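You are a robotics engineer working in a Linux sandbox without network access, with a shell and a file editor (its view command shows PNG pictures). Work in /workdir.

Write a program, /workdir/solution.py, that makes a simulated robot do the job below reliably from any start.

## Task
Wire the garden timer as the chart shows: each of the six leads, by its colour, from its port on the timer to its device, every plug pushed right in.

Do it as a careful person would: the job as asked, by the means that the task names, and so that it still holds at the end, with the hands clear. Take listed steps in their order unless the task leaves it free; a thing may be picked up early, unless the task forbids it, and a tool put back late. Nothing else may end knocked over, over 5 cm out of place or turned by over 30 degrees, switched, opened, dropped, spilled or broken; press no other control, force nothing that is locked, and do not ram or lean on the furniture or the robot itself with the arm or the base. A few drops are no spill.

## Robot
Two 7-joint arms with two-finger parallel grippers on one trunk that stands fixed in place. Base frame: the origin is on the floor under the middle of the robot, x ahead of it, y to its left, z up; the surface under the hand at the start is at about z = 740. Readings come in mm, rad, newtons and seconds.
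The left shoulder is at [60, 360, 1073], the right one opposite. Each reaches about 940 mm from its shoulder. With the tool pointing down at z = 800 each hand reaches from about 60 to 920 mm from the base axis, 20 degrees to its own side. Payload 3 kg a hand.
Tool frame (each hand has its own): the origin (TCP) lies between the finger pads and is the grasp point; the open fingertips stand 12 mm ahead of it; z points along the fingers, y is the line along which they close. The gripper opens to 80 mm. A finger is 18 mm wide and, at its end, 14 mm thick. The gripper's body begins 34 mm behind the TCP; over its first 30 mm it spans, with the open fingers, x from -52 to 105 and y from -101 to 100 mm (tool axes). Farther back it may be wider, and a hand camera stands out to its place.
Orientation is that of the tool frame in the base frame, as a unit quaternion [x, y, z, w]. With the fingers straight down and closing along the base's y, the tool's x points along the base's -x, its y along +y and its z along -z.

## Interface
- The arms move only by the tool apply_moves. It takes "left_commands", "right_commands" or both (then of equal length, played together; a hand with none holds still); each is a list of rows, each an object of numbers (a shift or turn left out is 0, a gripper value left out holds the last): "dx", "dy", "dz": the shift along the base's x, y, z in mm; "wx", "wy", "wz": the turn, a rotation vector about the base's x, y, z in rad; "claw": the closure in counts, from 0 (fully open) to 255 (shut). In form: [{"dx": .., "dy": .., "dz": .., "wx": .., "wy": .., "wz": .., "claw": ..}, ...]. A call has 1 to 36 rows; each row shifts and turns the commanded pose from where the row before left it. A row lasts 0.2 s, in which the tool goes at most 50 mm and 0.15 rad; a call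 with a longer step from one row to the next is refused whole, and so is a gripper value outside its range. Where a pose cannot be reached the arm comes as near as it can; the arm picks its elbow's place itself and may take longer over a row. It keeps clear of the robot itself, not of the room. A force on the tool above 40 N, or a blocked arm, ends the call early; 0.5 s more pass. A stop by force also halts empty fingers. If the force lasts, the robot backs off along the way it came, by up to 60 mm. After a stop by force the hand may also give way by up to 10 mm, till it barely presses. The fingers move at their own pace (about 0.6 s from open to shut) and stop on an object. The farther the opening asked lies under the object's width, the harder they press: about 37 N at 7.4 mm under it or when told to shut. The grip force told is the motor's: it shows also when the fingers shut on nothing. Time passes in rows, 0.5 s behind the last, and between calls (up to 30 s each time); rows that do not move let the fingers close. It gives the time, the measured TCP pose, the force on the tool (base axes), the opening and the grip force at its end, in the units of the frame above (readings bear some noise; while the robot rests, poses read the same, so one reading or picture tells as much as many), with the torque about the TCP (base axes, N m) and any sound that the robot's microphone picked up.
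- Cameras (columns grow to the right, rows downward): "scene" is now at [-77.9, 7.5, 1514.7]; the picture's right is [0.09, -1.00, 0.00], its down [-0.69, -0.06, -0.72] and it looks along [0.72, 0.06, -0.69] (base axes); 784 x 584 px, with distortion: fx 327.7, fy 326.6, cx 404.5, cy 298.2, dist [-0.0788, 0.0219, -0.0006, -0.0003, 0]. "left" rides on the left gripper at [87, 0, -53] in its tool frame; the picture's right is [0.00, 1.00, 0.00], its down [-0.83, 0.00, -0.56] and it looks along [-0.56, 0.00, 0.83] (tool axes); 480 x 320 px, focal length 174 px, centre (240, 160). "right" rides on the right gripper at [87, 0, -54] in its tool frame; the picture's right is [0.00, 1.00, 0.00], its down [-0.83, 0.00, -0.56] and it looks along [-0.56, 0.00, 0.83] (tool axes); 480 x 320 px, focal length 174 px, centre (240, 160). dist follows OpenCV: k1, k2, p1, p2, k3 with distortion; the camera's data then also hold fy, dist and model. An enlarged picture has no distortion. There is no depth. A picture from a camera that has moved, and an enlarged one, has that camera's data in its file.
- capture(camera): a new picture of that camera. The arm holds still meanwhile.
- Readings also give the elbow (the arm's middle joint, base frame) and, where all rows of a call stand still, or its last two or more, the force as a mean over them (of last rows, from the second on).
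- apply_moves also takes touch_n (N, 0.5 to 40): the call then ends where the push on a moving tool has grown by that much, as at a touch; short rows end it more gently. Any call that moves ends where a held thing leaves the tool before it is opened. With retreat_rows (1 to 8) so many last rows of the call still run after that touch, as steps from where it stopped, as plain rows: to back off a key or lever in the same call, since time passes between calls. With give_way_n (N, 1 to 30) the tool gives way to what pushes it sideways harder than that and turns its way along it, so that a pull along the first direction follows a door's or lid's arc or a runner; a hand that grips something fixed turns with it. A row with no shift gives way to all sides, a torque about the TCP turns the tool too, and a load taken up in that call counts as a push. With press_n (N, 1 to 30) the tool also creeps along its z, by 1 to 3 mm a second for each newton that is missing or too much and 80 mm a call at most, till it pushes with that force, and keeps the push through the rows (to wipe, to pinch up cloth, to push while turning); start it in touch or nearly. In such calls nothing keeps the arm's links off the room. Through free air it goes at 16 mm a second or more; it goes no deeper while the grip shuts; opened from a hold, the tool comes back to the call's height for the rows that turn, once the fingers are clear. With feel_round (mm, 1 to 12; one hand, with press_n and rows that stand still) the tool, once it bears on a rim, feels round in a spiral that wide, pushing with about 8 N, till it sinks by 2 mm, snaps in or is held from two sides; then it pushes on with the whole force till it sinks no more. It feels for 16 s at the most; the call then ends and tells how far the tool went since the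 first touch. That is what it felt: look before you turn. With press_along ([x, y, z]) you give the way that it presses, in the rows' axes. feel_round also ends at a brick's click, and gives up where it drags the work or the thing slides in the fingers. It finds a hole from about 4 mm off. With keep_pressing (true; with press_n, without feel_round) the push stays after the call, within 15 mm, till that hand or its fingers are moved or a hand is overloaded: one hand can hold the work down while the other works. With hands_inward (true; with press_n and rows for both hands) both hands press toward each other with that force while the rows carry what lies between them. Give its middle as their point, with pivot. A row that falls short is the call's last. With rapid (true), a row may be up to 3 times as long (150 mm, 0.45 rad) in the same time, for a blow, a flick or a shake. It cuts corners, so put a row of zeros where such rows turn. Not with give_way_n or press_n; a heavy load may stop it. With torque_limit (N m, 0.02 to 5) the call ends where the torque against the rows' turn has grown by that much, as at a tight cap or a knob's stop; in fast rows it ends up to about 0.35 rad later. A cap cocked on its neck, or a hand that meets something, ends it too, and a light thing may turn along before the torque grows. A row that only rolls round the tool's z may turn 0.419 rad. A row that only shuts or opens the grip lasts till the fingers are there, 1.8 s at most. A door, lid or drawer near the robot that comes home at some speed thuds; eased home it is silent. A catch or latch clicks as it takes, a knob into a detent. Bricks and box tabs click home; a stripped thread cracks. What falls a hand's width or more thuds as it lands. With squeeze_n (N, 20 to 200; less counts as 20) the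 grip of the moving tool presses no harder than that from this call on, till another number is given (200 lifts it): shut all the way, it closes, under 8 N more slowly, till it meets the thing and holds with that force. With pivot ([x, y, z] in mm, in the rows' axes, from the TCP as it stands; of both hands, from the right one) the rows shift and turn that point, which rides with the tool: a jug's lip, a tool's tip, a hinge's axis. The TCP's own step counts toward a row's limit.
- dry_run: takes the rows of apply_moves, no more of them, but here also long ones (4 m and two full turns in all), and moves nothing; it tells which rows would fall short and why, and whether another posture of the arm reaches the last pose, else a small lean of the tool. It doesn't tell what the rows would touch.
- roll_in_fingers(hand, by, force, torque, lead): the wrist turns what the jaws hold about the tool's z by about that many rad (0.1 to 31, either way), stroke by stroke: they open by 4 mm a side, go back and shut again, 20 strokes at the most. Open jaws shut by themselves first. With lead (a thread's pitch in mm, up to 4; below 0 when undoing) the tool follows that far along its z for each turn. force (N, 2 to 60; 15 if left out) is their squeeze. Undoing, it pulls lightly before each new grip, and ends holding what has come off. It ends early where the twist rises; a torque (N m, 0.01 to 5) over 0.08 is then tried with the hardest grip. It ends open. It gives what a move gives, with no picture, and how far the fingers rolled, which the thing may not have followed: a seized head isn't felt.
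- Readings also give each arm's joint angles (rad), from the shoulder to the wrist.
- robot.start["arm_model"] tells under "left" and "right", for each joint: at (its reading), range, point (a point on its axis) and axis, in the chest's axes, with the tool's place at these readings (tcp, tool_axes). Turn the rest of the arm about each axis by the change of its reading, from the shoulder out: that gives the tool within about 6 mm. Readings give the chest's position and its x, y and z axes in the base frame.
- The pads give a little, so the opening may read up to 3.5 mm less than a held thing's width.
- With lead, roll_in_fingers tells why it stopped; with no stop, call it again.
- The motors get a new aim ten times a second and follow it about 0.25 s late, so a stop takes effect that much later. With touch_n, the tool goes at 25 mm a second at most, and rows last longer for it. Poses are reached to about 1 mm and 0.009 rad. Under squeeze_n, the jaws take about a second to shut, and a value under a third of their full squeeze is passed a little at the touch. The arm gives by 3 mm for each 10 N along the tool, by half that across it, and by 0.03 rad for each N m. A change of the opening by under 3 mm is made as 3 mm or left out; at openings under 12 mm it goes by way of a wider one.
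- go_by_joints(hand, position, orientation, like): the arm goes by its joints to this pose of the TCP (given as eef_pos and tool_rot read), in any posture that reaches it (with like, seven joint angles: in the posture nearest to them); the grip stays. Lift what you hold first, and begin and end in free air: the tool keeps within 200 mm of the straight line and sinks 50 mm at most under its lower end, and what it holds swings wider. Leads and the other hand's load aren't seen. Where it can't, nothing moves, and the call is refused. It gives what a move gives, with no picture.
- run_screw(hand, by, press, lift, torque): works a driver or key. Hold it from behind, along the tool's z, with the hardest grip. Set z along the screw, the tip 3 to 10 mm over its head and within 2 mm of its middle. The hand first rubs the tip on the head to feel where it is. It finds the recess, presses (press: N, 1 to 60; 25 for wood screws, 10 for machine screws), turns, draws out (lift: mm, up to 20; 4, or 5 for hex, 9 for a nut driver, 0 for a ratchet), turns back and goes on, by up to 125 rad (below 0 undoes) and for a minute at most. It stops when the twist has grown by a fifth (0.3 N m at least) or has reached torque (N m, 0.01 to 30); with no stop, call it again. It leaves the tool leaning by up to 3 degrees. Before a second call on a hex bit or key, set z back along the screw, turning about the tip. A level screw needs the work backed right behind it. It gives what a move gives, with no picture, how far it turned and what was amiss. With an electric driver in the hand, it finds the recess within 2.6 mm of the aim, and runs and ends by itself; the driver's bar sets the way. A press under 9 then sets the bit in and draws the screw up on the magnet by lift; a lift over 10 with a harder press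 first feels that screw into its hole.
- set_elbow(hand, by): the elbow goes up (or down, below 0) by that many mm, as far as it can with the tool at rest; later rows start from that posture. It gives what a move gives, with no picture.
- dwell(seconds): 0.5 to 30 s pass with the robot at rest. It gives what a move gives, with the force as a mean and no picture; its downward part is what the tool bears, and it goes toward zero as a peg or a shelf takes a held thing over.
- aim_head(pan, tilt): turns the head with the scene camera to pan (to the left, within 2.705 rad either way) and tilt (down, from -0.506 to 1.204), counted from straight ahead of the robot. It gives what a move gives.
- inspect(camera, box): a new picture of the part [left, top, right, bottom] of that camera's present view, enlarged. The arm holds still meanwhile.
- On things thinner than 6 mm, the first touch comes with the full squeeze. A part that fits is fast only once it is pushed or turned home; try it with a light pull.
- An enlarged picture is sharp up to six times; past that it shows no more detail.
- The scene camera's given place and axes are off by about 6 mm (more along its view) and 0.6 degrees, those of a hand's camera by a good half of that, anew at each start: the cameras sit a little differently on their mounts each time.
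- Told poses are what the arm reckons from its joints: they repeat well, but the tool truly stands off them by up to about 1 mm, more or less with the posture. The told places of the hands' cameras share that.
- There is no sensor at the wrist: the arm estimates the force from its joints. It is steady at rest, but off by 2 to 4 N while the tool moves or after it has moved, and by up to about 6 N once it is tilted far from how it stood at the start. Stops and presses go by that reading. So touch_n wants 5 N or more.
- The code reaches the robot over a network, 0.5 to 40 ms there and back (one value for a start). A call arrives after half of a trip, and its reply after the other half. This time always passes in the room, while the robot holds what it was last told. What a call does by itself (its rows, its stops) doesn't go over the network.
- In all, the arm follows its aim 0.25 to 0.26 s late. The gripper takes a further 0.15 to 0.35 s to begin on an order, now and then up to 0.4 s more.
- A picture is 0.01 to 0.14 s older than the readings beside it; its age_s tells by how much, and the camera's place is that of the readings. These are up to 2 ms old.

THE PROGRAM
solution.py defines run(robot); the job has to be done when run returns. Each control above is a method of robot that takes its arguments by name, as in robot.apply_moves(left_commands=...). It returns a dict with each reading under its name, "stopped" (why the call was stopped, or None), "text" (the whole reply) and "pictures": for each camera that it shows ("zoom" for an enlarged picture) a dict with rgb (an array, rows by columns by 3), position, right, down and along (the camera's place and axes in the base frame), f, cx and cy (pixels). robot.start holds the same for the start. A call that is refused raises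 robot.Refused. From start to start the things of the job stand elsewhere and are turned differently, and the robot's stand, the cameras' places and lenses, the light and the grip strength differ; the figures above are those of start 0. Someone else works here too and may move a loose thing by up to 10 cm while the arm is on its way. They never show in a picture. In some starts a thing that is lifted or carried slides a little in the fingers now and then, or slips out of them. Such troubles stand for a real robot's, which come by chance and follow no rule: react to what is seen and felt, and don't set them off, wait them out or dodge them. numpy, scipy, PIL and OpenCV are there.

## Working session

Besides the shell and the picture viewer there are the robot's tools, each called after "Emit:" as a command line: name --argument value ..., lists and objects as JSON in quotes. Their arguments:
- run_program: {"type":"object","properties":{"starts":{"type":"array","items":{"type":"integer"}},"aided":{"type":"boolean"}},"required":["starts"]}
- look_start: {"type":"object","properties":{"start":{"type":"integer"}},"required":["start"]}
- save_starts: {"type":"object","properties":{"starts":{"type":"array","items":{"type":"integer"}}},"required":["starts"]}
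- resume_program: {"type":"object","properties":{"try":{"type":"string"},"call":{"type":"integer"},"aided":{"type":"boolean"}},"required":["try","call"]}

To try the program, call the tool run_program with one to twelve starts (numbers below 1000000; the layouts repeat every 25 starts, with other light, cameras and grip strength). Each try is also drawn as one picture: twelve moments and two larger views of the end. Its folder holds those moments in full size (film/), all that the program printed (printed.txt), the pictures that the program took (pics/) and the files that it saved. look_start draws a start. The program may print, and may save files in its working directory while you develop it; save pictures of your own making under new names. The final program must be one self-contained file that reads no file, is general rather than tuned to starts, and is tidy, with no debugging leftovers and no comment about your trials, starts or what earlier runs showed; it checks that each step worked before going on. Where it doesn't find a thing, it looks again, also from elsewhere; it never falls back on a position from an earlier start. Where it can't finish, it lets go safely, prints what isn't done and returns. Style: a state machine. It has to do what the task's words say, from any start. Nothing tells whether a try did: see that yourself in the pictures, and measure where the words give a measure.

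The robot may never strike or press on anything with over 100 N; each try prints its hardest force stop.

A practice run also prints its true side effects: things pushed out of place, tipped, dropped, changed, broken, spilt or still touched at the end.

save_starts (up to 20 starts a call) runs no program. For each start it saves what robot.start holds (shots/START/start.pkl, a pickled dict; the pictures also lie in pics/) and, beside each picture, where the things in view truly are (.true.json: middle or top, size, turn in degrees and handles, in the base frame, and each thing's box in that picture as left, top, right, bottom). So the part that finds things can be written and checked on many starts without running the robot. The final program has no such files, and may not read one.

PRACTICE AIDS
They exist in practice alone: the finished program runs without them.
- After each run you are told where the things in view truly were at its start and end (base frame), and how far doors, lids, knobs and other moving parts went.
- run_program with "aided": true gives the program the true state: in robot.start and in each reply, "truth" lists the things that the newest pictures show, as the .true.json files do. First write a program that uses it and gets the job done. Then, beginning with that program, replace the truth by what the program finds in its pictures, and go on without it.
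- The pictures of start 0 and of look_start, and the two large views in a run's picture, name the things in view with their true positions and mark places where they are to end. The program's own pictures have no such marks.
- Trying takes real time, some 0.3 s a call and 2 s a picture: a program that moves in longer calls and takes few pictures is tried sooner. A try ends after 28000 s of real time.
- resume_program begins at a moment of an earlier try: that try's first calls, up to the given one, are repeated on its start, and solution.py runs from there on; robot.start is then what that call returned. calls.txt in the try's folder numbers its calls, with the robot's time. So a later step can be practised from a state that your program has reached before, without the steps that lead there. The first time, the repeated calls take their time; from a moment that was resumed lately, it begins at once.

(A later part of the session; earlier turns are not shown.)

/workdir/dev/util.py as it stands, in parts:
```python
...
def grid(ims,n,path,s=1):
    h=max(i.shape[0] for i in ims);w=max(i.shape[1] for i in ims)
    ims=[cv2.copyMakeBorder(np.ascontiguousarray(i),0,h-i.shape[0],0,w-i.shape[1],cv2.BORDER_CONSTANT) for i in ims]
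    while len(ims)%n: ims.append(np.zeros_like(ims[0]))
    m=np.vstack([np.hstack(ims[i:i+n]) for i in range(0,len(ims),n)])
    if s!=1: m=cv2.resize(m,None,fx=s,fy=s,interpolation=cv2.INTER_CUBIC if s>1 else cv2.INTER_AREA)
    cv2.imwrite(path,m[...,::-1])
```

```bash
cd /workdir && cat dev/p3.py
```

```text
# ---------------------------------------------------------------- planning a grip

# A hold: the plug's middle in the tool's frame, and the tool's tilt and yaw when the plug points level along x.
Hold = namedtuple('Hold', 'offset lean turn')
USUAL_HOLD = Hold(np.array([-3.0, 0.0, 8.0]), 16.0, 0.0)
Grip = namedtuple('Grip', 'cost hand pose opening hold direct')
BLOCKED = 6.0  # a cost from which a grip isn't worth trying
FIRM_BITE = 1.0  # mm by which the fingertips must pass a plug's axis to push it home
RELAY = 2.5  # the cost of laying a plug down to take it anew


def hand_points():
    """Points on the parts of the hand that can come near the board, in the tool's frame."""
    palm = box_corners((-22, 0, 22), np.linspace(-101, 101, 41), (-34,))
    boxes = [box_corners((-52, -28), (-18, 0, 18), (-46,)), box_corners((93,), (-18, -9, 0, 9, 18), (-48,)),
             box_corners((102,), (-18, 0, 18), (-60,)), box_corners((112,), (-18, 0, 18), (-72,))]
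    knuckles = box_corners((-10, 10), (-36, -30, 30, 36), (-18,))
    tips = box_corners((-9, 0, 9), (-23, -16, -9, 9, 16, 23), (12,))
    return np.vstack([palm, *boxes, knuckles]), tips


UPPER_HAND, FINGERTIPS = hand_points()


def fixed_height(points, plugged):
    """The height of the board, of what stands on it and of the plugs in it, with a margin all round."""
    x, y = points[..., 0], points[..., 1]
    devices = np.where(x > 56, 114, np.interp(x, (28, 56), (63, 88)))
    timer = np.where(x > 50, 78, 63)
    height = np.where(x > -3, np.where(np.abs(y) < 125, timer, devices), np.where(x > -12, 12, -1.0))
    height = np.where(np.abs(y) < 380, height, -1.0)
    for place in plugged:
        height = np.maximum(height, np.where((x > -45) & (np.abs(y - place) < 8.5), SOCKET_Z + RADIUS + 1, -1.0))
    return height


def axes_of(poses):
    return tool_axes(*poses[:, 3:].T)


def headroom(poses, plugged):
    """How far each pose keeps the hand above the fixed things, and its upper part above the loose plugs."""
    upper, tips = (poses[:, None, :3] + part @ axes_of(poses).transpose(0, 2, 1) for part in (UPPER_HAND, FINGERTIPS))
    above = (upper[..., 2] - np.maximum(fixed_height(upper, plugged), 11)).min(axis=1)
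    floor = fixed_height(tips, plugged)
    return np.minimum(above, np.where(floor > 0, tips[..., 2] - floor, 99).min(axis=1))


def within_reach(rig, hand, poses):
    """The poses with their yaw as the wrist can turn to it, and which of them the arm reaches."""
    along_tool = axes_of(poses)[..., 2]
    arm = poses[:, :3] - 207 * along_tool - rig.shoulder(hand)
    along = (arm * along_tool).sum(axis=1)
    stretch = np.hypot(along, np.sqrt((arm ** 2).sum(axis=1) - along ** 2) - 88)
    easiest = np.degrees(np.arctan2(arm[:, 1], arm[:, 0])) - 45 * SIDE[hand]
    turned = poses.copy()
    turned[:, 3] = easiest + wrap(poses[:, 3] - easiest)
    return turned, (stretch < 700) & (np.abs(turned[:, 3] - easiest) < 146)


def holding(hold, centre, heading=0.0, roll=0.0):
    """The hand's pose that has the held plug level, with its middle at centre."""
    angles = heading + hold.turn, hold.lean, roll
    return pose(centre - tool_axes(*angles) @ hold.offset, *angles)


def hold_of(plug, hand_pose):
    backward = abs(wrap(hand_pose[3] - plug.heading)) > 90
    return Hold((plug.centre - hand_pose[:3]) @ tool_axes(*hand_pose[3:]),
                hand_pose[4] + (plug.pitch if backward else -plug.pitch), 180.0 * backward)


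def seat(socket, out=0.0):
    return np.array([-HALF_BODY - out, SOCKETS[socket], SOCKET_Z])


def seating_roll(rig, hand, hold, socket, plugged):
    """The least roll with which this hand can push the plug home; None if it can't."""
    if hold.turn:
        return None
    rolls = np.array([0, 5, 9]) * -SIDE[hand]
    poses = np.array([holding(hold, seat(socket), roll=roll) for roll in rolls])
    pushed = poses + [4, 0, 0, 0, 0, 0]
    possible = within_reach(rig, hand, pushed)[1] & (headroom(poses, plugged) > 1.5)
    return rolls[possible][0] if possible.any() else None


def grip_poses(point, heading, pitch, leans, rolls, opening):
    """Poses that have a point between the pads as deep as the table allows, and how far the tips pass it."""
    poses = np.array([pose(point, heading + turn, lean + sign * pitch, roll)
                      for turn, sign in ((0, 1), (180, -1)) for lean in leans for roll in rolls])
    axes = axes_of(poses)
    tips = box_corners((-9, 9), (-opening / 2 - 14, opening / 2 + 14), (12,))
    lowest = -(axes[:, 2] @ tips.T).min(axis=1)
    depth = np.maximum((lowest - point[2]) / -axes[:, 2, 2], 5.0)
    poses[:, :3] -= depth[:, None] * axes[..., 2]
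    return poses, 12 - depth


def clutter(table, colour, point, heading, width):
    """What is in the fingers' way, for each millimetre from 30 behind a point to 30 ahead: beside it and over it."""
    across = np.arange(-26.0, 26.1)
    cells = table.at(table.solid, point + plane(np.arange(-30.0, 30.1), across, 0) @ Frame(yaw=heading).axes.T)
    level = table.LEVELS[:, None, None] - point[2] + width / 2
    middle = np.abs(across) <= width / 2 + 3
    cells = np.where(middle, cells & ~np.uint8(bit(colour)), cells) > 0
    low, high = (cells & (level <= 7)).any(axis=0), (cells & (level > 7)).any(axis=0)
    over = (cells & (level > width)).any(axis=0)
    beside = np.where(high, 0.05, 0.015 * low) * np.interp(np.abs(across), (0, 16, 26), (1, 1, 0.3))
    return beside[:, ~middle].sum(axis=1), over[:, middle].sum(axis=1)


def plug_grips(rig, table, plug, socket, plugged):
    """The ways to take a plug by its body, the best first."""
    beside, over = clutter(table, plug.colour, plug.centre, plug.heading, 2 * RADIUS)
    along = np.arange(-30, 31)
    axis = direction(plug.heading, plug.pitch)
    grips = []
    for place, (rolls, opening) in itertools.product((-3, -6, -9, 0), (((0,), 20), ((-18, -15, -12, -7, 7, 12, 15, 18), 17))):
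        pads = np.abs(along - place) <= 11
        burden = np.where(pads, 0.2, np.where(along > place, 0.04 * (along < 22), 0.015))
        cost = beside[pads].sum() + (over * burden).sum() + 0.12 * abs(place + 3)
        poses, bites = grip_poses(plug.centre + place * axis, plug.heading, plug.pitch, (16, 8, 22, 0), rolls, opening)
        room = headroom(poses, plugged)
        for hand in SIDE:
            turned, reached = within_reach(rig, hand, poses)
            for target, bite, clear in zip(*(values[reached & (room > 1)] for values in (turned, bites, room))):
                hold = hold_of(plug, target)
                direct = bite > FIRM_BITE and seating_roll(rig, hand, hold, socket, plugged) is not None
                effort = np.linalg.norm(rig.shoulder(hand) - plug.centre) / 1000
                grips.append(Grip(cost + 0.07 * abs(target[5]) + 0.02 * abs(hold.lean - 14) + 0.2 * max(0, 4 - clear)
                                  + effort + hold.turn / 180 + (0 if direct else RELAY), hand, target, opening, hold, direct))
    return sorted(grips, key=lambda grip: grip.cost)


def cable_grips(rig, table, colour, spots, plugged):
    """The ways to pinch a cable; a spot is x, y, the heading toward the wanted plug, and the length up to that."""
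    grips = []
    for x, y, heading, length in spots:
        height = table.height(colour, np.array([x, y]))
        if height is None:
            continue
        point = np.array([x, y, max(2.0, height - 2)])
        beside, over = clutter(table, colour, point, heading, 4.0)
        cost = beside[19:42].sum() + 0.2 * over[19:42].sum() + length / 40 + point[2] / 20
        poses = grip_poses(point, heading, 0, (8, 0), (0,), 14)[0]
        plug = Plug(colour, point + length * direction(heading), heading, 0.0, 0.0)
        room = headroom(poses, plugged)
        for hand in SIDE:
            turned, reached = within_reach(rig, hand, poses)
            for target in turned[reached & (room > 2)]:
                hold = hold_of(plug, target)
                effort = np.linalg.norm(rig.shoulder(hand) - point) / 1000
                grips.append(Grip(cost + effort + hold.turn / 360 + 0.02 * (8 - hold.lean), hand, target, 14, hold, False))
    return sorted(grips, key=lambda grip: grip.cost)


def free_spot(rig, table, edge, colour, hand, hold, socket, plugged, avoid):
    """A pose that lays the held plug on a clear part of the table, in reach of a hand that can seat it."""
    others = np.any(table.solid & ~np.uint8(bit(colour)), axis=0)
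    clear = cv2.distanceTransform((~others).astype(np.uint8), cv2.DIST_L2, 3)
    spots = plane(np.arange(edge + 35, -55, 8), np.arange(-440, 441, 10), RADIUS).reshape(-1, 3)
    here = rig.pose(hand)
    takers = [taker for taker in SIDE if seating_roll(rig, taker, USUAL_HOLD, socket, plugged) is not None]
    ends = [[-40, SOCKETS[other], 0] for other in CHART[colour] if other != socket and SOCKETS[other] in plugged]
    best, best_cost = None, np.inf
    for heading in range(-90, 91, 15):
        around = np.array([[-3, -14, 0], [-3, 14, 0], [14, 0, 0], [-20, 0, 0]]) @ Frame(yaw=heading).axes.T
        free = table.at(clear, spots[:, None] + around).min(axis=1)
        cost = 0.35 * np.maximum(0, 24 - free) + np.linalg.norm(spots[:, :2] - here[:2], axis=1) / 150
        cost += np.abs(spots[:, 1] - SOCKETS[socket]) / 400 + abs(heading) / 90 + abs(wrap(heading + hold.turn - here[3])) / 120
        cost += np.maximum(0, edge + 70 - spots[:, 0] + 30 * np.cos(np.radians(heading))) / 25
        for end in ends:
            cost += np.maximum(0, np.linalg.norm(spots - end, axis=1) - 300) / 10
        for place in avoid:
            cost += 3 * (np.linalg.norm(spots[:, :2] - place[:2], axis=1) < 25)
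        shifts = np.hstack([spots, np.zeros_like(spots)])
        poses, reached = within_reach(rig, hand, holding(hold, np.zeros(3), heading) + shifts)
        again = holding(USUAL_HOLD, np.zeros(3), heading) + shifts
        margins = [again + [*offset, 0, turn, 0, 0] for *offset, turn in ((20, 20, 15), (20, -20, -15))]
        retaken = np.any([np.all([within_reach(rig, taker, shifted)[1] for shifted in margins], axis=0)
                          for taker in takers], axis=0)
        order = np.flatnonzero(reached & retaken & (cost < best_cost))
        order = order[np.argsort(cost[order])][:300]
        if len(order):
            fits = np.min([headroom(tried[order], plugged) for tried in (poses, *margins)], axis=0) > 3
            if fits.any():
                best, best_cost = poses[order[fits][0]], cost[order[fits][0]]
    return best
```

```bash
cd /workdir && cat dev/p4.py
```

```text
# ---------------------------------------------------------------- the job

# A step: the plug to move (None if it isn't seen), its socket, the grip, and the cable's spots if that is gripped.
Step = namedtuple('Step', 'cost colour plug socket grip spots')
Failure = namedtuple('Failure', 'colour place by_cable')
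LEAD_ORDER = ('red', 'black', 'white', 'yellow', 'green', 'blue')  # the leads that lie next to the board go first
LOOKOUT = np.array([700.0, 260.0, 1020.0])
CARRY_X, CARRY_Z = -100.0, 72.0
PUSH_N, SNAG_N = 30.0, 14.0
MAX_ROUNDS = 70


class Wiring:
    """The job as a state machine: each state is a method that returns the next one."""

    def __init__(self, robot):
        self.rig = Rig(robot)
        self.head_aims = [(0.0, 0.75), (0.3, 0.65), (-0.3, 0.65), (0.0, 0.55)]
        self.calibrated, self.edge, self.table = False, None, None
        self.plugged, self.loose, self.failures = {}, {}, []
        self.step, self.hand, self.grip, self.hold = None, None, None, None
        self.rounds = self.pushes = self.troubles = 0

    def run(self):
        state = self.find_board
        while state:
            try:
                state = state()
            except (Setback, self.rig.robot.Refused) as why:
                print(f'{state.__name__}: {why}')
                self.troubles += 1
                state = self.recover if self.troubles < 2 * MAX_ROUNDS else None
        undone = [f'{COLOUR_OF[socket]} to {socket}' for socket in SOCKETS if not self.is_home(socket)]
        print('Not done: ' + ', '.join(undone) if undone else 'All twelve plugs are seen right in.')

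    def is_home(self, socket):
        return self.plugged.get(socket, np.inf) < 1.8

    def plugged_places(self):
        return [SOCKETS[socket] for socket in self.plugged]

    def sight(self, camera, points):
        view = self.rig.look(camera, points)
        return Sight(view, self.edge, (*self.rig.tool(camera), self.rig.gap(camera)) if camera in SIDE else None)

    # ------------------------------------------------------------ looking

    def find_board(self):
        """Finds the row of sockets with the head's camera."""
        rig = self.rig
        rig.frame = Frame()
        rig.move_both({hand: [rig.parked(hand)] for hand in SIDE})
        dots, self.shots = [], []
        for y in (-330, 0, 330):
            view = rig.look('scene', box_corners((650, 950), (y - 230, y + 230), (SOCKET_Z,)))
            dots.append(dark_dots(view, np.arange(620.0, 980.0), np.arange(y - 200.0, y + 200.0)))
            self.shots.append(('scene', view.picture))
        frame = match_board(np.vstack(dots))
        if frame is None:
            raise Setback("the sockets aren't seen")
        rig.frame = frame
        return self.calibrate

    def calibrate(self):
        """Looks at the sockets with both hands, to place the board and to correct all three cameras."""
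        rig = self.rig
        for yaw, tilt, distance, z in ((0, 15, 170, 200), (30, 20, 110, 110), (0, 35, 130, 120),
                                       (-30, 20, 110, 110), (0, 0, 75, 130)):
            rig.move_both({hand: [pose([0, 200 * side, z] - distance * direction(yaw), yaw, tilt)]
                           for hand, side in SIDE.items()})
            for (hand, side), span in itertools.product(SIDE.items(), ((0, 190), (150, 345))):
                self.shots.append((hand, rig.look(hand, box_corners((0,), np.multiply(span, side), (25, 70))).picture))
        for doubt in ((14, 26), (10, 10), (4, 4)):
            sightings = [(camera, picture, find_holes(rig.view(camera, picture), doubt)) for camera, picture in self.shots]
            if min(sum(len(found) for own, _, found in sightings if own == camera) for camera in rig.fix) < 6:
                raise Setback('a camera sees too few sockets')
            miss = adjust(rig, [sighting for sighting in sightings if sighting[2]])
        if miss > 0.5:
            raise Setback(f'the cameras disagree by {miss:.1f} mm')
        self.go_to_lookouts()
        self.edge = table_edge([rig.look('scene', box_corners((-350, -140), (y - 170, y + 170), (0,))) for y in (-310, 0, 310)])
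        self.calibrated = True
        return self.survey

    def go_to_lookouts(self):
        rig, ways = self.rig, {}
        for hand, side in SIDE.items():
            here = rig.pose(hand)
            place = rig.frame.from_base(LOOKOUT * [1, side, 1]) * [0, 1, 1] + [-75, 0, 0]
            ways[hand] = [raised(here, max(0, 130 - here[2])), pose(place, 0, -8)]
        rig.move_both(ways, gap=80)

    def survey(self):
        """Maps the table with all three cameras: which plugs are in, and where the others lie."""
        rig = self.rig
        self.rounds += 1
        self.go_to_lookouts()
        depth = (self.edge - 10, 10)
        sights = [self.sight('scene', box_corners(depth, (y - 175, y + 175), (0,))) for y in (-320, 0, 320)]
        for hand, side in SIDE.items():
            for span in ((-330, 30), (-90, 250), (190, 520)):
                sights.append(self.sight(hand, box_corners(depth, np.multiply(span, side), (0,))))
        self.table = TableMap(sights, (self.edge, -520), (0, 520))
        self.check_sockets()
        self.loose = {colour: self.table.plugs(colour, sum(socket not in self.plugged for socket in pair))
                      for colour, pair in CHART.items() if not set(pair) <= set(self.plugged)}
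        return self.choose

    def check_sockets(self):
        """Notes for each socket with a plug in it how far that still stands out."""
        rig, names = self.rig, list(SOCKETS)
        for group in (names[:2], names[2:4], names[4:8], names[8:10], names[10:]):
            group = [socket for socket in group if socket in self.plugged]
            if not group:
                continue
            hand = min(SIDE, key=lambda own: abs(rig.pose(own)[1] - SOCKETS[group[0]]))
            span = SOCKETS[group[0]] + 25, SOCKETS[group[-1]] - 25
            sight = self.sight(hand, box_corners((-80, 10), span, (SOCKET_Z,)))
            empty = [names[index] for index, _ in find_holes(sight.view, (2, 2))]
            for socket in group:
                score, out = seen_in_socket([sight], COLOUR_OF[socket], SOCKETS[socket])
                if socket in empty or (score < 0.4 and not self.is_home(socket)):
                    print(f'No plug is seen in {socket}.')
                    del self.plugged[socket]
                elif score >= 0.4:
                    self.plugged[socket] = out

    # ------------------------------------------------------------ deciding

    def choose(self):
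        """Picks the plug to move next, and how."""
        if all(map(self.is_home, SOCKETS)) or self.rounds > MAX_ROUNDS:
            return self.finish
        for socket in self.plugged:
            if not self.is_home(socket):
                return self.plan_second_push(socket)
        steps = [step for colour in self.loose for step in self.steps_for(colour)]
        if not steps:
            raise Setback('no plug or cable can be gripped')
        self.step = min(steps, key=lambda step: step.cost)
        self.hand = self.step.grip.hand
        return self.approach

    def steps_for(self, colour):
        empty = [socket for socket in CHART[colour] if socket not in self.plugged]
        plugs = self.loose[colour]
        delay = 3.5 * LEAD_ORDER.index(colour) + (2.0 if len(empty) == 2 else 0.0)
        steps = []
        for plug, socket in itertools.product(plugs, empty):
            cost = delay + self.awkwardness(plug, socket, empty)
            step = Step(cost, colour, plug, socket, None, None)
            steps += self.with_best_grip(step, self.table, SIDE)
            path = self.table.trace(colour, plug.centre + TAIL_END * direction(plug.heading), plug.heading + 180)
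            spots = [(x, y, heading + 180, 5 * index - TAIL_END) for index, (x, y, heading) in enumerate(path)][2:40]
            steps += self.with_best_grip(step._replace(cost=cost + BLOCKED + RELAY, spots=spots), self.table, SIDE)
        if len(plugs) < len(empty):
            ends = [(plug.centre, plug.heading) for plug in plugs]
            ends += [(seat(socket), 0.0) for socket in CHART[colour] if socket in self.plugged]
            for centre, heading in ends:
                path = self.table.trace(colour, centre + TAIL_END * direction(heading), heading + 180)
                spots = [(*spot, 5 * (len(path) - index) - TAIL_END) for index, spot in enumerate(path)][10:]
                step = Step(delay + BLOCKED + 2 * RELAY, colour, None, empty[0], None, spots)
                steps += self.with_best_grip(step, self.table, SIDE)
        return steps

    def awkwardness(self, plug, socket, empty):
        """Each end of a U-shaped lead is to stay on its own side, and the end nearer the board goes first."""
        others = [other for other in self.loose[plug.colour] if other is not plug]
        if len(empty) == 1 or not others:
            return abs(SOCKETS[socket] - plug.centre[1]) / 300
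        mean_axis = direction(plug.heading) + direction(others[0].heading)
        on_the_left = np.cross(mean_axis, plug.centre - others[0].centre)[2] > 0
        crossed = on_the_left != (SOCKETS[socket] == max(SOCKETS[name] for name in empty))
        return abs(SOCKETS[socket] - plug.centre[1]) / 300 + 3.0 * crossed + 4.0 * (plug.centre[0] < others[0].centre[0])

    def with_best_grip(self, step, table, hands):
        """The step with its best grip, in a list; the list is empty if there is none."""
        by_cable = step.spots is not None
        if by_cable:
            grips = cable_grips(self.rig, table, step.colour, step.spots, self.plugged_places())
        else:
            grips = plug_grips(self.rig, table, step.plug, step.socket, self.plugged_places())
        failed = [failure.place for failure in self.failures if (failure.colour, failure.by_cable) == (step.colour, by_cable)]
        steps = [step._replace(grip=grip, cost=step.cost + grip.cost
                               + 4 * sum(np.linalg.norm(grip.pose[:2] - place[:2]) < 18 for place in failed))
                 for grip in grips if grip.hand in hands]
        return sorted(steps, key=lambda step: step.cost)[:1]

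    def plan_second_push(self, socket):
        others = [SOCKETS[name] for name in self.plugged if name != socket]
        for lean, hand in itertools.product((16.0, 24.0), sorted(SIDE, key=lambda own: -SIDE[own] * SOCKETS[socket])):
            hold = USUAL_HOLD._replace(lean=lean)
            if seating_roll(self.rig, hand, hold, socket, others) == 0:
                plug = Plug(COLOUR_OF[socket], seat(socket, min(self.plugged.pop(socket), 8.0)), 0.0, 0.0, 1.0)
                grip = Grip(0.0, hand, holding(hold, plug.centre), 20, hold, True)
                self.hand, self.step = hand, Step(0.0, plug.colour, plug, socket, grip, None)
                return self.regrip
        del self.plugged[socket]
        raise Setback(f'no hand reaches {socket}')

    # ------------------------------------------------------------ taking a plug

    def approach(self):
        """Looks at the place from three sides on the way down, and plans the grip anew on what that shows."""
        rig, hand, step = self.rig, self.hand, self.step
        target = step.grip.pose
        place = (target[:3] if step.spots else step.plug.centre) * [1, 1, 0]
        aside = 55 * SIDE[hand] * direction(target[3] + 90)
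        stops = [pose(place + aside + [0, 0, 160], target[3], 6), pose(place - aside + [0, 0, 150], target[3], 6),
                 raised(target, 85) * [1, 1, 1, 1, 1, 0] - [*85 * np.sin(np.radians(target[5])) * direction(target[3] + 90), 0, 0, 0]]
        sights = []
        for stop in stops:
            rig.move_both({hand: [stop], OTHER[hand]: [rig.parked(OTHER[hand])]}, gap=step.grip.opening)
            sights.append(self.sight(hand, place + box_corners((-55, 55), (-55, 55), (0, 15))))
        near = TableMap(sights, place[:2] - 65, place[:2] + 65)
        if step.spots:
            step = step._replace(spots=self.spots_again(near, place))
        else:
            plug = near.plug_near(step.colour, step.plug.centre)
            if plug.score < 0.55 or np.linalg.norm(plug.centre - step.plug.centre) > 12:
                raise Setback(f"the {step.colour} plug isn't seen where it was")
            step = step._replace(plug=plug)
        again = [found for found in self.with_best_grip(step, near, [hand]) if abs(found.grip.pose[3] - target[3]) < 100]
        if not again or again[0].grip.cost > max(BLOCKED + RELAY, step.grip.cost + 2):
            raise Setback(f'the fingers have no room at the {step.colour} lead')
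        self.step = again[0]
        return self.take

    def spots_again(self, near, place):
        """The cable's spots around a place, as the nearer map shows them."""
        spots = [spot for spot in self.step.spots if np.linalg.norm(spot[:2] - place[:2]) < 30]
        x, y, heading, length = spots[0]
        turn = 180 * (spots[-1][3] > length)
        shifts = np.arange(-6.0, 6.1)[:, None] * direction(heading + 90) + [x, y, 0]
        hits = near.at(near.cells(self.step.colour), shifts)
        if not hits.any():
            raise Setback(f"the {self.step.colour} cable isn't seen where it was")
        path = near.trace(self.step.colour, shifts[hits > 0].mean(axis=0), heading + turn)[:13]
        return [(x, y, along - turn, length + (5 if turn else -5) * index) for index, (x, y, along) in enumerate(path)][1:]

    def take(self):
        """Lowers the open fingers till they touch, and shuts them."""
        rig, hand, step = self.rig, self.hand, self.step
        target = step.grip.pose
        up = np.append(-tool_axes(target[3], 0, target[5])[:, 2], np.zeros(3))
        rig.move(hand, target + 70 * up, gap=step.grip.opening)
        rig.move(hand, target + 22 * up, step=12)
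        if rig.miss(hand, target + 22 * up) > 4:
            raise Setback(f"the {hand} hand doesn't reach the {step.colour} lead")
        rig.move(hand, target + 10 * up, target - 2.5 * up, step=2.5, touch_n=6)
        if (rig.pose(hand) - target) @ up > 5:
            raise Setback(f'the fingers met something beside the {step.colour} lead')
        self.hold = step.grip.hold if step.spots else hold_of(step.plug, rig.pose(hand))
        rig.set_gap(hand, 0)
        self.check_grip()
        return self.draw_out if step.spots else self.lift

    def check_grip(self):
        gap, (least, most) = self.rig.gap(self.hand), (0.8, 6.0) if self.step.spots else (7.5, 12.8)
        if not least < gap < most:
            self.hold = None
            raise Setback(f'the fingers stand {gap:.1f} mm apart on the {self.step.colour} lead')

    def carry(self, *targets, limit=SNAG_N):
        stopped = self.rig.move(self.hand, *targets, step=5, touch_n=limit)
        self.check_grip()
        if stopped:
            raise Setback(f'the {self.step.colour} lead was held up: {stopped}')

    def lift(self):
        """Draws the plug up and back, away from the board."""
        plug, here = self.step.plug, self.rig.pose(self.hand)
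        up = -tool_axes(here[3], 0, here[5])[:, 2]
        back = -8 * direction(plug.heading) * (abs(plug.heading) < 100)
        above = [min(plug.centre[0] + back[0], CARRY_X), plug.centre[1] + back[1], CARRY_Z]
        self.carry(here + [*22 * up + back, 0, 0, 0], holding(self.hold, above, here[3] - self.hold.turn))
        return self.bring if self.step.grip.direct else self.lay_down

    def draw_out(self):
        """Pulls a lead out by its cable, so that its plug comes free."""
        rig, hand, step = self.rig, self.hand, self.step
        here = rig.pose(hand)
        near_plug = step.plug is not None and np.linalg.norm(self.hold.offset) < 85
        way = -direction(here[3] - self.hold.turn) * (40 if near_plug else 80 if step.plug else 130)
        end = raised(here, 45) + [*way, 0, 0, 0]
        end[:2] = np.clip(end[0], self.edge + 30, CARRY_X - 15), np.clip(end[1], -420, 420)
        self.carry(raised(here, 8), (raised(here, 8) + raised(end, -30)) / 2, end)
        if near_plug:
            return self.lay_down
        rig.move(hand, raised(end, -38), step=4, touch_n=7)
        return self.let_go

    def lay_down(self):
        """Lays the plug on a clear spot, to take it anew from there."""
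        rig, hand, step, hold = self.rig, self.hand, self.step, self.hold
        avoid = [failure.place for failure in self.failures if failure.colour == step.colour] + [step.plug.centre]
        target = free_spot(rig, self.table, self.edge, step.colour, hand, hold, step.socket, self.plugged_places(), avoid)
        if target is None:
            raise Setback(f'there is no clear spot for the {step.colour} plug')
        here = rig.pose(hand)
        self.carry(raised(here, max(0, target[2] + 60 - here[2])), raised(target, 60))
        rig.move(hand, raised(target, 1), step=4, touch_n=7)
        return self.let_go

    def let_go(self):
        rig, hand = self.rig, self.hand
        rig.set_gap(hand, 20)
        self.hold = None
        here = rig.pose(hand)
        rig.move(hand, here + [*-45 * tool_axes(here[3], 0, here[5])[:, 2], 0, 0, 0], step=10)
        self.step = None
        return self.survey

    # ------------------------------------------------------------ plugging in

    def bring(self):
        """Carries the plug to before its socket."""
        self.carry(holding(self.hold, [CARRY_X, SOCKETS[self.step.socket], CARRY_Z - 6]))
        self.pushes = 0
        return self.measure

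    def measure(self):
        """Sees how the plug sits between the fingers."""
        rig, hand, colour = self.rig, self.hand, self.step.colour
        here = rig.pose(hand)
        centre = here[:3] + tool_axes(*here[3:]) @ self.hold.offset
        sight = self.sight(hand, centre + box_corners((-45, 35), (-30, 30), (0,)))
        plug = fit_plug([sight], Plug(colour, centre, here[3], here[4] - self.hold.lean, 0.0), (4, 0.7, 2, 1.5, 8))
        if plug.score > 0.35:
            self.hold = hold_of(plug, here)
        return self.insert

    def insert(self):
        """Sets the pin before the hole; after a miss it feels for the hole."""
        rig, hand, socket = self.rig, self.hand, self.step.socket
        roll = seating_roll(rig, hand, self.hold, socket, self.plugged_places())
        if roll is None or self.pushes == 3:
            self.note_failure()
            return self.lay_down
        before = holding(self.hold, seat(socket, 12.5), roll=roll)
        self.carry(before + [-10, 0, 18, 0, 0, 0], before + [-2, 0, 0, 0, 0, 0], limit=10)
        rig.move(hand, before)
        if self.pushes:
            along = [float(part) for part in rig.frame.axes[:, 0]]
            rig.play({hand: [rig.row()] * 10}, press_n=20, press_along=along, feel_round=4 if self.pushes == 1 else 7)
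        return self.push

    def regrip(self):
        """Takes hold of a plug that stands out of its socket."""
        rig, hand, grip = self.rig, self.hand, self.step.grip
        rig.move_both({hand: [raised(grip.pose, 70)], OTHER[hand]: [rig.parked(OTHER[hand])]}, gap=grip.opening)
        if rig.move(hand, grip.pose, step=4, touch_n=8):
            raise Setback(f'the fingers met something beside {self.step.socket}')
        rig.set_gap(hand, 0)
        self.hold, self.pushes = grip.hold, 0
        self.check_grip()
        return self.push

    def push(self):
        """Pushes the plug home, and sees whether it went in."""
        rig, hand, socket = self.rig, self.hand, self.step.socket
        self.pushes += 1
        for _ in range(9):
            push = -rig.force(hand)[0]
            out = seat(socket)[0] - (rig.tool(hand)[0] + rig.tool(hand)[1] @ self.hold.offset)[0]
            if push > PUSH_N - 1.5 or out < -4:
                break
            rig.shift(hand, [np.clip((PUSH_N + 1 - push) / STIFFNESS, 1, 7), 0, 0], step=2, rest=2)
        rig.shift(hand, rig.force(hand) * [0.85, 0.4, 0.4] / STIFFNESS, step=3, rest=1)
        self.check_grip()
        sight = self.sight(hand, seat(socket) + box_corners((-45, 25), (-25, 25), (0,)))
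        score, seen_out = seen_in_socket([sight], self.step.colour, SOCKETS[socket])
        if (seen_out if score > 0.6 else out) < 4:
            self.plugged[socket] = np.inf
            return self.let_go
        self.carry(rig.pose(hand) - [12, 0, 0, 0, 0, 0], limit=30)
        return self.bring_back

    def bring_back(self):
        self.carry(holding(self.hold, [CARRY_X, SOCKETS[self.step.socket], CARRY_Z - 6]))
        return self.measure

    # ------------------------------------------------------------ setbacks and the end

    def note_failure(self):
        self.failures.append(Failure(self.step.colour, self.step.grip.pose[:3], self.step.spots is not None))

    def recover(self):
        """Sets down what the hand holds, and goes back to looking."""
        rig = self.rig
        if not self.calibrated:
            if not self.head_aims:
                return None
            rig.aim_head(*self.head_aims.pop(0))
            return self.find_board
        if self.step is None:
            return self.survey
        self.note_failure()
        if self.hold is not None:
            self.hold = None
            here = rig.pose(self.hand)
            way = [raised(here, -drop) for drop in np.arange(0, max(1, here[2] - 16), 4)]
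            clear = np.cumprod(headroom(np.array(way), self.plugged_places()) > 2).sum()
            rig.move(self.hand, way[max(0, clear - 1)], step=4, touch_n=7)
        return self.let_go

    def finish(self):
        self.rig.move_both({hand: [self.rig.parked(hand)] for hand in SIDE})


def run(robot):
    Wiring(robot).run()
```

```bash
cd /workdir && cat dev/hook.py dev/mk.sh dev/brief.sh dev/show.py dev/off.py dev/t7.py dev/util.py; ls runs shots; ls runs/012_start0 | head -80
```

```text
# ======== DEV HOOK
import time, pickle, sys
_PAL=np.array([[0,200,0],[255,230,0],[255,0,0],[0,80,255],[255,255,255],[0,0,0]])
def _paint(T):
    im=np.full(T.shape+(3,),120,np.uint8)
    for lv,layer in zip(T.LEVELS,T.solid):
        for i in range(6): im[(layer>>i)&1>0]=_PAL[i] if lv<12 else (_PAL[i]*0.55+np.array([110,50,110])).astype(np.uint8)
    return im
def _f(x): return np.round(np.array(x,float),1).tolist()
_LOG=open('log.txt','w')
def _log(*a):
    print(*a,file=_LOG); _LOG.flush()
def _spy(name,fmt):
    f=globals()[name]
    def g(*a,**k):
        r=f(*a,**k); _log('     ',name,fmt(r,*a)); return r
    globals()[name]=g
_seen=seen_in_socket
_SEEN=[]
def seen_in_socket(s,c,y):
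    r=_seen(s,c,y); _SEEN.append(f'{c[:3]}{y}:{r[0]:.2f}/{r[1]:.1f}'); return r
_TM=TableMap.__init__
_MAPS=[]
def _tm(self,*a):
    _TM(self,*a); _MAPS[:]=[self]
TableMap.__init__=_tm
_NCALL=[0]
class _Count:
    def __init__(s,r): s.r=r; s.start=r.start; s.Refused=r.Refused; s.truth=None
    def __getattr__(s,n):
        f=getattr(s.r,n)
        def g(**k):
            _NCALL[0]+=1
            r=f(**k)
            if r.get('truth'): s.truth=r['truth']
            if r.get('stopped') and n=='apply_moves': _log('      stopped:',r['stopped'][:110])
            if 'feel_round' in k: _log('      feel:',[l for l in r['text'].split('\n') if l.split(':')[0] not in r])
            return r
        return g
_DEV={}
def _wrap(name):
    f=getattr(Wiring,name)
    def g(self):
        t0=time.time(); c0=_NCALL[0]; err=None; nxt=None; _SEEN.clear(); rig=self.rig
        if name=='survey' and self.calibrated:
            pickle.dump(dict(call=c0,frame=(rig.frame.origin,rig.frame.yaw),fix=rig.fix,mount=rig.mount,edge=self.edge,plugged=dict(self.plugged),failures=[tuple(x) for x in self.failures],rounds=self.rounds,yaw=dict(rig.yaw),lens=rig.lens if self.rounds==0 else None),open(f'state{self.rounds+1:02d}.pkl','wb'))
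        prior=self.hold
        try: nxt=f(self)
        except Exception as e: err=e
        h=self.hand; x=''
        st=self.step
        if name=='calibrate': x=f'{_f(rig.frame.origin)} {rig.frame.yaw:.2f} edge {self.edge}'
        if name=='survey' and not err:
            x=f'R{self.rounds} in {len(self.plugged)} '+' '.join(_SEEN)+' | '+' '.join(f'{c[:3]}({p.centre[0]:.0f},{p.centre[1]:.0f},{p.centre[2]:.0f} h{p.heading:.0f} {p.score:.2f})' for c in self.loose for p in self.loose[c])
            im=_paint(self.table)
            for c in self.loose:
                for p in self.loose[c]:
                    a=(p.centre[:2]-self.table.low)[::-1]; b=a+direction(p.heading)[1::-1]*35
                    cv2.line(im,tuple(a.astype(int)),tuple(b.astype(int)),(0,255,255),1)
            cv2.imwrite(f'map{self.rounds:02d}.png',im[::-1,::-1,::-1])
            S=self.table.sights
            cv2.imwrite(f'top{self.rounds:02d}.jpg',_mosaic(S[:3])[...,::-1])
            if _DEV.get('keep',1): pickle.dump([(s.view.picture,'scene' if i<3 else 'left' if i<6 else 'right',None if i<3 else (*rig.tool('left' if i<6 else 'right'),80)) for i,s in enumerate(S)],open(f'survey{self.rounds:02d}.pkl','wb'))
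        if name in('choose','approach') and st and st.grip:
            x=f'{st.colour}->{st.socket} {h} cost {st.cost:.1f}/{st.grip.cost:.1f} {"CABLE" if st.spots else "direct" if st.grip.direct else "RELAY"} {_f(st.grip.pose)}'+(f' plug {_f(st.plug.centre)} h{st.plug.heading:.0f} p{st.plug.pitch:.0f} s{st.plug.score:.2f}' if st.plug else '')
        if name=='approach' and _MAPS and _MAPS[0] is not self.table:
            m=_MAPS[0]
            cv2.imwrite(f'near{self.rounds:02d}.jpg',np.hstack([s.view.rgb for s in m.sights]+[cv2.resize(_paint(m)[::-1,::-1],(320,320),interpolation=cv2.INTER_NEAREST)])[...,::-1])
        if name in('take','lift','bring','insert','push','lay_down','draw_out','regrip','bring_back'):
            x=f'{_f(rig.pose(h))} gap {rig.gap(h)} F {_f(rig.force(h))} '+' '.join(_SEEN)
        if name=='measure': x=f'prior {_f(prior.offset)} {prior.lean:.0f} now {_f(self.hold.offset)} {self.hold.lean:.0f} s{_DEV.get("score",0):.2f}'
        if name in('measure','push') and rig.robot.truth and st:
            tr=rig.robot.truth; tr=tr['things'] if isinstance(tr,dict) else tr
            tcp,ax=rig.tool(h)
            c=[rig.frame.from_base(np.array(t['centre'])) for t in tr if t['name']==st.colour+' plug']
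            if c:
                c=min(c,key=lambda p:np.linalg.norm(p-tcp)); x+=f' TRUE {_f((c-tcp)@ax)} at {_f(c-seat(st.socket))}'
        if name in('measure','push'): cv2.imwrite(f'{name}{self.rounds:02d}_{self.pushes}.jpg',_DEV['last'].view.rgb[...,::-1])
        _log(f'#{c0} t{rig.reading["t"]:.0f} {time.time()-t0:.0f}s {name}',x,f'!!! {err}' if err else '')
        if err: raise err
        if name=='survey' and self.rounds>=_DEV.get('stop',99): return None
        return nxt
    g.__name__=name
    setattr(Wiring,name,g)
def _mosaic(S):
    g=plane(np.arange(40.,-290,-1)*1,np.arange(500.,-500,-1),10); out=np.zeros(g.shape,np.uint8)
    for s in S:
        im,sh=s.view.sample(g); out[sh]=im[sh]
    return out
_sight=Wiring.sight
def _s(self,*a):
    _DEV['last']=_sight(self,*a); return _DEV['last']
Wiring.sight=_s
_fit=fit_plug
def fit_plug(*a,**k):
    r=_fit(*a,**k); _DEV['score']=r.score; return r
def _shot(self,tag):
    rig,hand=self.rig,self.hand; here=rig.pose(hand); tcp,ax=rig.tool(hand)
    centre=tcp+ax@self.hold.offset
    v=rig.look(hand,tcp+(np.array([0,0,9.])+box_corners((-22,32),(-14,14),(-8,8)))@ax.T)
    tr=rig.robot.truth; tr=(tr['things'] if isinstance(tr,dict) else tr) or []
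    c=[t for t in tr if t['name']==self.step.colour+' plug']
    c=min(c,key=lambda t:np.linalg.norm(rig.frame.from_base(np.array(t['centre']))-tcp)) if c else None
    _DEV.setdefault('shots',[]).append(dict(tag=tag,round=self.rounds,pushes=self.pushes,colour=self.step.colour,hand=hand,pose=here,hold=tuple(self.hold),picture=v.picture,truth=c,frame=(rig.frame.origin,rig.frame.yaw),fix=rig.fix[hand],socket=self.step.socket))
    pickle.dump(_DEV['shots'],open('shots.pkl','wb'))
def _measure(self):
    y=SOCKETS[self.step.socket]
    _shot(self,'A')
    self.rig.move(self.hand,holding(self.hold,[-135,y+12,60]),step=15); _shot(self,'B')
    self.rig.move(self.hand,holding(self.hold,[-60,y,78]),step=15); _shot(self,'C')
    return self.insert
Wiring.measure=_measure
_lg=Wiring.let_go
def _let(self):
    if self.hold is not None and self.step.socket in self.plugged: _shot(self,'in')
    return _lg(self)
Wiring.let_go=_let
for _n in 'find_board calibrate survey choose approach take lift draw_out lay_down let_go bring measure insert regrip push bring_back recover finish'.split():
    if hasattr(Wiring,_n): _wrap(_n)
def run(robot):
    w=Wiring(_Count(robot))
    if _DEV.get('resume'):
        d,n=_DEV['resume']; s=pickle.load(open(f'/workdir/runs/{d}/state{n:02d}.pkl','rb')); rig=w.rig
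        rig.frame=Frame(*s['frame']); rig.fix=s['fix']; rig.mount=s['mount']; rig.yaw=s['yaw']
        rig.lens=pickle.load(open(f'/workdir/runs/{_DEV.get("first",d)}/state01.pkl','rb'))['lens']
        w.edge=s['edge']; w.plugged=s['plugged']; w.failures=[Failure(*x) for x in s['failures']]; w.rounds=s['rounds']; w.calibrated=True
        _NCALL[0]=s['call']; w.find_board=w.survey
    w.run()
    print('rounds',w.rounds,'troubles',w.troubles,'t',w.rig.reading['t'])
#!/bin/bash
cd /workdir
cat dev/p1.py dev/p2.py dev/p3.py dev/p4.py dev/hook.py > solution.py
echo "_DEV.update($1)" >> solution.py
python -m pyflakes solution.py 2>/dev/null | head; python -c "import ast;ast.parse(open('solution.py').read())"
#!/bin/bash
# compact log: one line per round
python3 - "$@" <<'P'
import sys,re
for d in sys.argv[1:]:
    print('==',d); line=''
    for l in open(f'/workdir/runs/{d}/log.txt'):
        m=re.match(r'#(\d+) t(\d+) \d+s (\w+) (.*)',l)
        if not m: continue
        c,t,n,x=m.groups(); err=x.split('!!!')[1] if '!!!' in x else ''
        if n=='survey':
            print(line); line=f'#{c} '+' '.join(x.split()[:3])
            odd=[s for s in x.split('|')[0].split()[3:] if ':' in s and '/' in s and (float(s.split(':')[1].split('/')[0])<.6 or float(s.split('/')[1])>0.3)]
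            line+=' '+' '.join(odd)
        elif n=='choose':
            q=re.sub(r' plug .*','',x.split('!!!')[0]); q=re.sub(r'(\.\d)(?=[,\]])','',q).replace('cost ','').replace(', ',','); line+=' '+q.strip()
        elif n=='approach' and not err: line+=' ~'+x.split('cost ')[1].split()[0].split('/')[1]+x.split('cost ')[1].split()[1][0]
        elif n=='push': line+=' P'+(re.search(r':(\S+)',x).group(1) if re.search(r':(\S+)',x) else '')
        elif n in('lay_down','draw_out','regrip'): line+=' '+n
        if err: line+=f' !{n}:{err.strip()[:60]}'
    print(line)
P
import sys,glob
from util import *
d=sys.argv[1]; n=int(sys.argv[2]); s=float(sys.argv[3])
fs=[f for p in sys.argv[4:] for f in sorted(glob.glob(f'/workdir/runs/{d}/{p}'))]
ims=[]
for f in fs:
    im=cv2.imread(f)[...,::-1].copy(); cv2.putText(im,f.split('/')[-1][:-4],(3,14),0,0.5,(255,0,255),1); ims.append(im)
grid(ims,n,'/workdir/dev/v/a.png',s)
from util import *
import os,time,sys
exec(''.join(open(f'/workdir/dev/p{i}.py').read() for i in (1,2,3,4)))
PAL=np.array([[0,200,0],[255,230,0],[255,0,0],[0,80,255],[255,255,255],[0,0,0]])
def paint(T):
    im=np.full(T.shape+(3,),120,np.uint8)
    for lv,layer in zip(T.LEVELS,T.solid):
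        for i in range(6): im[(layer>>i)&1>0]=PAL[i] if lv<8 else (PAL[i]*0.55+np.array([110,50,110])).astype(np.uint8)
    return im
class FakeRig:
    def __init__(s,fr): s.frame=fr
    shoulder=Rig.shoulder
def world(run,n):
    s=pickle.load(open(f'/workdir/runs/{run}/state{n:02d}.pkl','rb')); fr=Frame(*s['frame'])
    S=[Sight(View(p,fr,s['fix'][c]),s['edge'],h) for p,c,h in pickle.load(open(f'/workdir/runs/{run}/survey{n:02d}.pkl','rb'))]
    w=Wiring.__new__(Wiring); w.rig=FakeRig(fr); w.edge=s['edge']; w.plugged=s['plugged']; w.failures=[Failure(*x) for x in s['failures']]
    w.table=TableMap(S,(w.edge,-520),(0,520))
    w.loose={c:w.table.plugs(c,sum(k not in w.plugged for k in pair)) for c,pair in CHART.items() if not set(pair)<=set(w.plugged)}
    return w
def F(x): return np.round(np.array(x,float),1).tolist()
def steps(w,n=99):
    for st in sorted([s for c in w.loose for s in w.steps_for(c)],key=lambda s:s.cost)[:n]:
        print(f'{st.colour}->{st.socket} {st.grip.hand} {st.cost:.1f}/{st.grip.cost:.1f} {"CABLE" if st.spots else "direct" if st.grip.direct else "RELAY"} {F(st.grip.pose)}')
from off import *
def edge_strength(view):
    """structure of log colour: returns gradient images"""
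    rgb=np.log(cv2.GaussianBlur(view.rgb.astype(np.float32),(0,0),1.3)+12)
    gx,gy=cv2.Sobel(rgb,cv2.CV_32F,1,0,scale=1/8),cv2.Sobel(rgb,cv2.CV_32F,0,1,scale=1/8)
    xx,yy,xy=(gx*gx).mean(2),(gy*gy).mean(2),(gx*gy).mean(2)
    t=np.dstack([xx-yy,2*xy]); m=np.sqrt(np.linalg.norm(t,axis=2,keepdims=True))+1e-9
    return t/m**2*(m/(m+SAT))
SAT=0.015
def rims():
    P=[]
    for along,r,angles,w in ((15.5,6,np.arange(-55,56,5),1.3),(-15.5,6,np.arange(-170,181,10),1.0),(-25.5,3,np.arange(-80,81,16),0.7),(-15.5,4,np.r_[-120:-49:15,50:121:15],0.4)):
        for a in np.radians(angles): P.append((along,r*np.sin(a),r*np.cos(a),np.cos(a),-np.sin(a),w))
    return np.array(P)
RIMS=rims()
def score(views,fields,poses,RIMS=RIMS):
    # poses: centre xyz, heading, pitch (offsets are added per view)
    tot=0
    for (v,shift),fld in zip(views,fields):
        ax=direction(poses[:,3],poses[:,4]).T[:,None]; ac=direction(poses[:,3]+90,0*poses[:,4]).T[:,None]; up=np.cross(ax,ac)
        p=poses[:,None,:3]+shift+RIMS[:,:1]*ax+RIMS[:,1:2]*ac+RIMS[:,2:3]*up
        uv=v.project(p); t=v.project(p+0.2*(RIMS[:,3:4]*ac+RIMS[:,4:5]*up))-uv
        t/=np.linalg.norm(t,axis=2,keepdims=True)+1e-9
        f=cv2.remap(fld,uv.astype(np.float32),None,cv2.INTER_LINEAR)
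        s=-(f[...,0]*(t[...,0]**2-t[...,1]**2)+f[...,1]*2*t[...,0]*t[...,1])
        tot=tot+(np.maximum(s,-0.2)*RIMS[:,5]).sum(1)/RIMS[:,5].sum()
    return tot/len(views)
def fit(shots):
    s=shots[0]; fr=Frame(*s['frame']); hold=Hold(*s['hold']); here=s['pose']; ax=tool_axes(*here[3:])
    V=[(View(x['picture'],fr,x['fix']),x['pose'][:3]+tool_axes(*x['pose'][3:])@hold.offset-here[:3]-ax@hold.offset) for x in shots]
    Fs=[edge_strength(v).astype(np.float32) for v,_ in V]
    c0=here[:3]+ax@hold.offset; p0=here[4]-hold.lean
    eye=unit(c0-V[0][0].position); perp=unit(np.cross(eye,direction(here[3]+90))); lat=direction(here[3]+90)
    def poses(st): return np.column_stack([c0+st[:,:1]*eye+st[:,1:2]*perp+st[:,2:3]*lat,here[3]+0*st[:,0],p0+st[:,3]])
    def pen(st): return 0.02*np.log1p((st[:,0]/3)**2+(st[:,1]/2)**2+(st[:,3]/5)**2)+0.01*st[:,2]**2
    G=box_corners(np.arange(-9,9.1,3),np.arange(-7,7.1,0.5),np.arange(-44,45,2.)); 
    G=np.column_stack([G[:,:2],0*G[:,0],G[:,2]])
    lat0=-hold.offset[1]; G[:,2]=0; c0=c0+ax[:,1]*lat0
    Fb=[cv2.GaussianBlur(f,(0,0),1.5) for f in Fs]
    m=score(V,Fb,poses(G))-pen(G)
    rng=np.random.default_rng(0); best=G[np.argsort(-m)[:30]]
    for k in (1,0.6,0.35,0.2):
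        st=np.vstack([best,np.repeat(best,25,0)+rng.normal(size=(750,4))*[1.5,.3,.4,1.3]*np.array(k)])
        m=score(V,Fs,poses(st))-pen(st); best=st[np.argsort(-m)[:30]]
    q=poses(best[:1]); return q[0],score(V,Fs,q)[0],V[0][0],c0,p0
if __name__=='__main__':
  ims=[]
  for run in ('012_start0','012_start1','012_start3'):
    S=pickle.load(open(f'../runs/{run}/shots.pkl','rb'))
    for i,s in enumerate(S):
        if s['tag']!='A': continue
        fr=Frame(*s['frame']); o=f"{run[-1]} R{s['round']:2d} {s['colour'][:3]} "
        t0=time.time()
        for k,sub in enumerate((S[i:i+1],S[i:i+3])):
            q,sc,v,c0,p0=fit(sub)
            if s['truth']:
                tc=fr.from_base(np.array(s['truth']['centre'])); tp=s['truth']['tilt']-90
            else: tc,tp=c0,p0
            if k==0: o+=f"prior {F(c0-tc)} p{p0:.0f} true p{tp:.0f}"
            o+=f" | {F(q[:3]-tc)} p{q[4]:.0f} s{sc:.2f}"
        print(o)
        im=v.rgb.copy(); ax=direction(q[3],q[4]); ac=direction(q[3]+90); up=np.cross(ax,ac)
        for u in v.project(q[:3]+RIMS[:,:1]*ax+RIMS[:,1:2]*ac+RIMS[:,2:3]*up): cv2.circle(im,tuple(np.round(u).astype(int)),1,(0,255,255),-1)
        cv2.putText(im,o[:5],(150,25),0,0.7,(255,0,255),2); ims.append(im[:,140:340])
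  print(time.time()-t0)
  grid(ims,10,'v/a.png',0.9)
import json,cv2,numpy as np,pickle,glob
def load(p):
    p=p.replace('.png','').replace('.json','')
    c=json.load(open(p+'.json'))
    for k in ('position','right','down','along'): c[k]=np.array(c[k],float)
    c['rgb']=cv2.imread(p+'.png')[...,::-1].copy()
    return c
def ray(c,u,v):
    d=c['right']*(u-c['cx'])/c['f']+c['down']*(v-c['cy'])/c.get('fy',c['f'])+c['along']
    return d/np.linalg.norm(d)
def onz(c,u,v,z):
    d=ray(c,u,v); return c['position']+d*(z-c['position'][2])/d[2]
def tri(obs):
    A=np.zeros((3,3));b=np.zeros(3)
    for c,u,v in obs:
        d=ray(c,u,v);M=np.eye(3)-np.outer(d,d);A+=M;b+=M@c['position']
    return np.linalg.solve(A,b)
def grid(ims,n,path,s=1):
    h=max(i.shape[0] for i in ims);w=max(i.shape[1] for i in ims)
    ims=[cv2.copyMakeBorder(np.ascontiguousarray(i),0,h-i.shape[0],0,w-i.shape[1],cv2.BORDER_CONSTANT) for i in ims]
    while len(ims)%n: ims.append(np.zeros_like(ims[0]))
    m=np.vstack([np.hstack(ims[i:i+n]) for i in range(0,len(ims),n)])
    if s!=1: m=cv2.resize(m,None,fx=s,fy=s,interpolation=cv2.INTER_CUBIC if s>1 else cv2.INTER_AREA)
    cv2.imwrite(path,m[...,::-1])
runs:
002_start1
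003_start0
004_start0
005_start0
006_start0
007_start0
008_start0
009_start2
010_start1
010_start11
010_start3
010_start5
010_start7
010_start8
011_start0
012_start0
012_start1
012_start3

shots:
0
1
10
11
2
3
4
5
6
7
8
9
calls.txt
film
film.png
log.txt
map01.png
map02.png
map03.png
map04.png
map05.png
map06.png
map07.png
map08.png
map09.png
map10.png
map11.png
map12.png
map13.png
map14.png
map15.png
map16.png
map17.png
map18.png
map19.png
map20.png
map21.png
map22.png
measure03_0.jpg
measure04_0.jpg
measure06_0.jpg
measure09_0.jpg
measure10_0.jpg
measure11_0.jpg
measure12_0.jpg
measure13_0.jpg
near01.jpg
near02.jpg
near03.jpg
near04.jpg
near05.jpg
near06.jpg
near07.jpg
near08.jpg
near09.jpg
near10.jpg
near11.jpg
near12.jpg
near13.jpg
near14.jpg
near15.jpg
near16.jpg
near17.jpg
near18.jpg
near19.jpg
near20.jpg
near21.jpg
pics
printed.txt
push03_1.jpg
push04_1.jpg
push06_1.jpg
push09_1.jpg
push10_1.jpg
push11_1.jpg
push12_1.jpg
push13_1.jpg
shots.pkl
solution.py
state01.pkl
state02.pkl
state03.pkl
state04.pkl
state05.pkl
state06.pkl
state07.pkl
state08.pkl
state09.pkl
state10.pkl
state11.pkl
state12.pkl
state13.pkl
```

```bash
cd /workdir/dev && ls ../runs/010_start1 ../runs/010_start1/pics ../runs/009_start2 ../shots/4 ../shots/4/pics | head -90; python - <<'E'
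from util import *
ims=[cv2.imread(f'../runs/012_start{s}/top01.jpg')[...,::-1] for s in (0,1,3)]
grid(ims,1,'v/a.png',1.3)
E
```

```text
../runs/009_start2:
calls.txt
film
film.png
log.pkl
pics
printed.txt
solution.py

../runs/010_start1:
calls.txt
film
film.png
log.pkl
pics
printed.txt
solution.py

../runs/010_start1/pics:
000_left.json
000_left.png
000_right.json
000_right.png
000_scene.json
000_scene.png
002_zoom.json
002_zoom.png
003_zoom.json
003_zoom.png
004_zoom.json
004_zoom.png
007_zoom.json
007_zoom.png
008_zoom.json
008_zoom.png
009_zoom.json
009_zoom.png
010_zoom.json
010_zoom.png
012_zoom.json
012_zoom.png
013_zoom.json
013_zoom.png
014_zoom.json
014_zoom.png
015_zoom.json
015_zoom.png
017_zoom.json
017_zoom.png
018_zoom.json
018_zoom.png
019_zoom.json
019_zoom.png
020_zoom.json
020_zoom.png
023_zoom.json
023_zoom.png
024_zoom.json
024_zoom.png
025_zoom.json
025_zoom.png
026_zoom.json
026_zoom.png
028_zoom.json
028_zoom.png
029_zoom.json
029_zoom.png
030_zoom.json
030_zoom.png
031_zoom.json
031_zoom.png
034_zoom.json
034_zoom.png
035_zoom.json
035_zoom.png
036_zoom.json
036_zoom.png
038_zoom.json
038_zoom.png
041_zoom.json
041_zoom.png
043_zoom.json
043_zoom.png
045_zoom.json
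045_zoom.png
049_zoom.json
049_zoom.png
051_zoom.json
051_zoom.png
054_zoom.json
```

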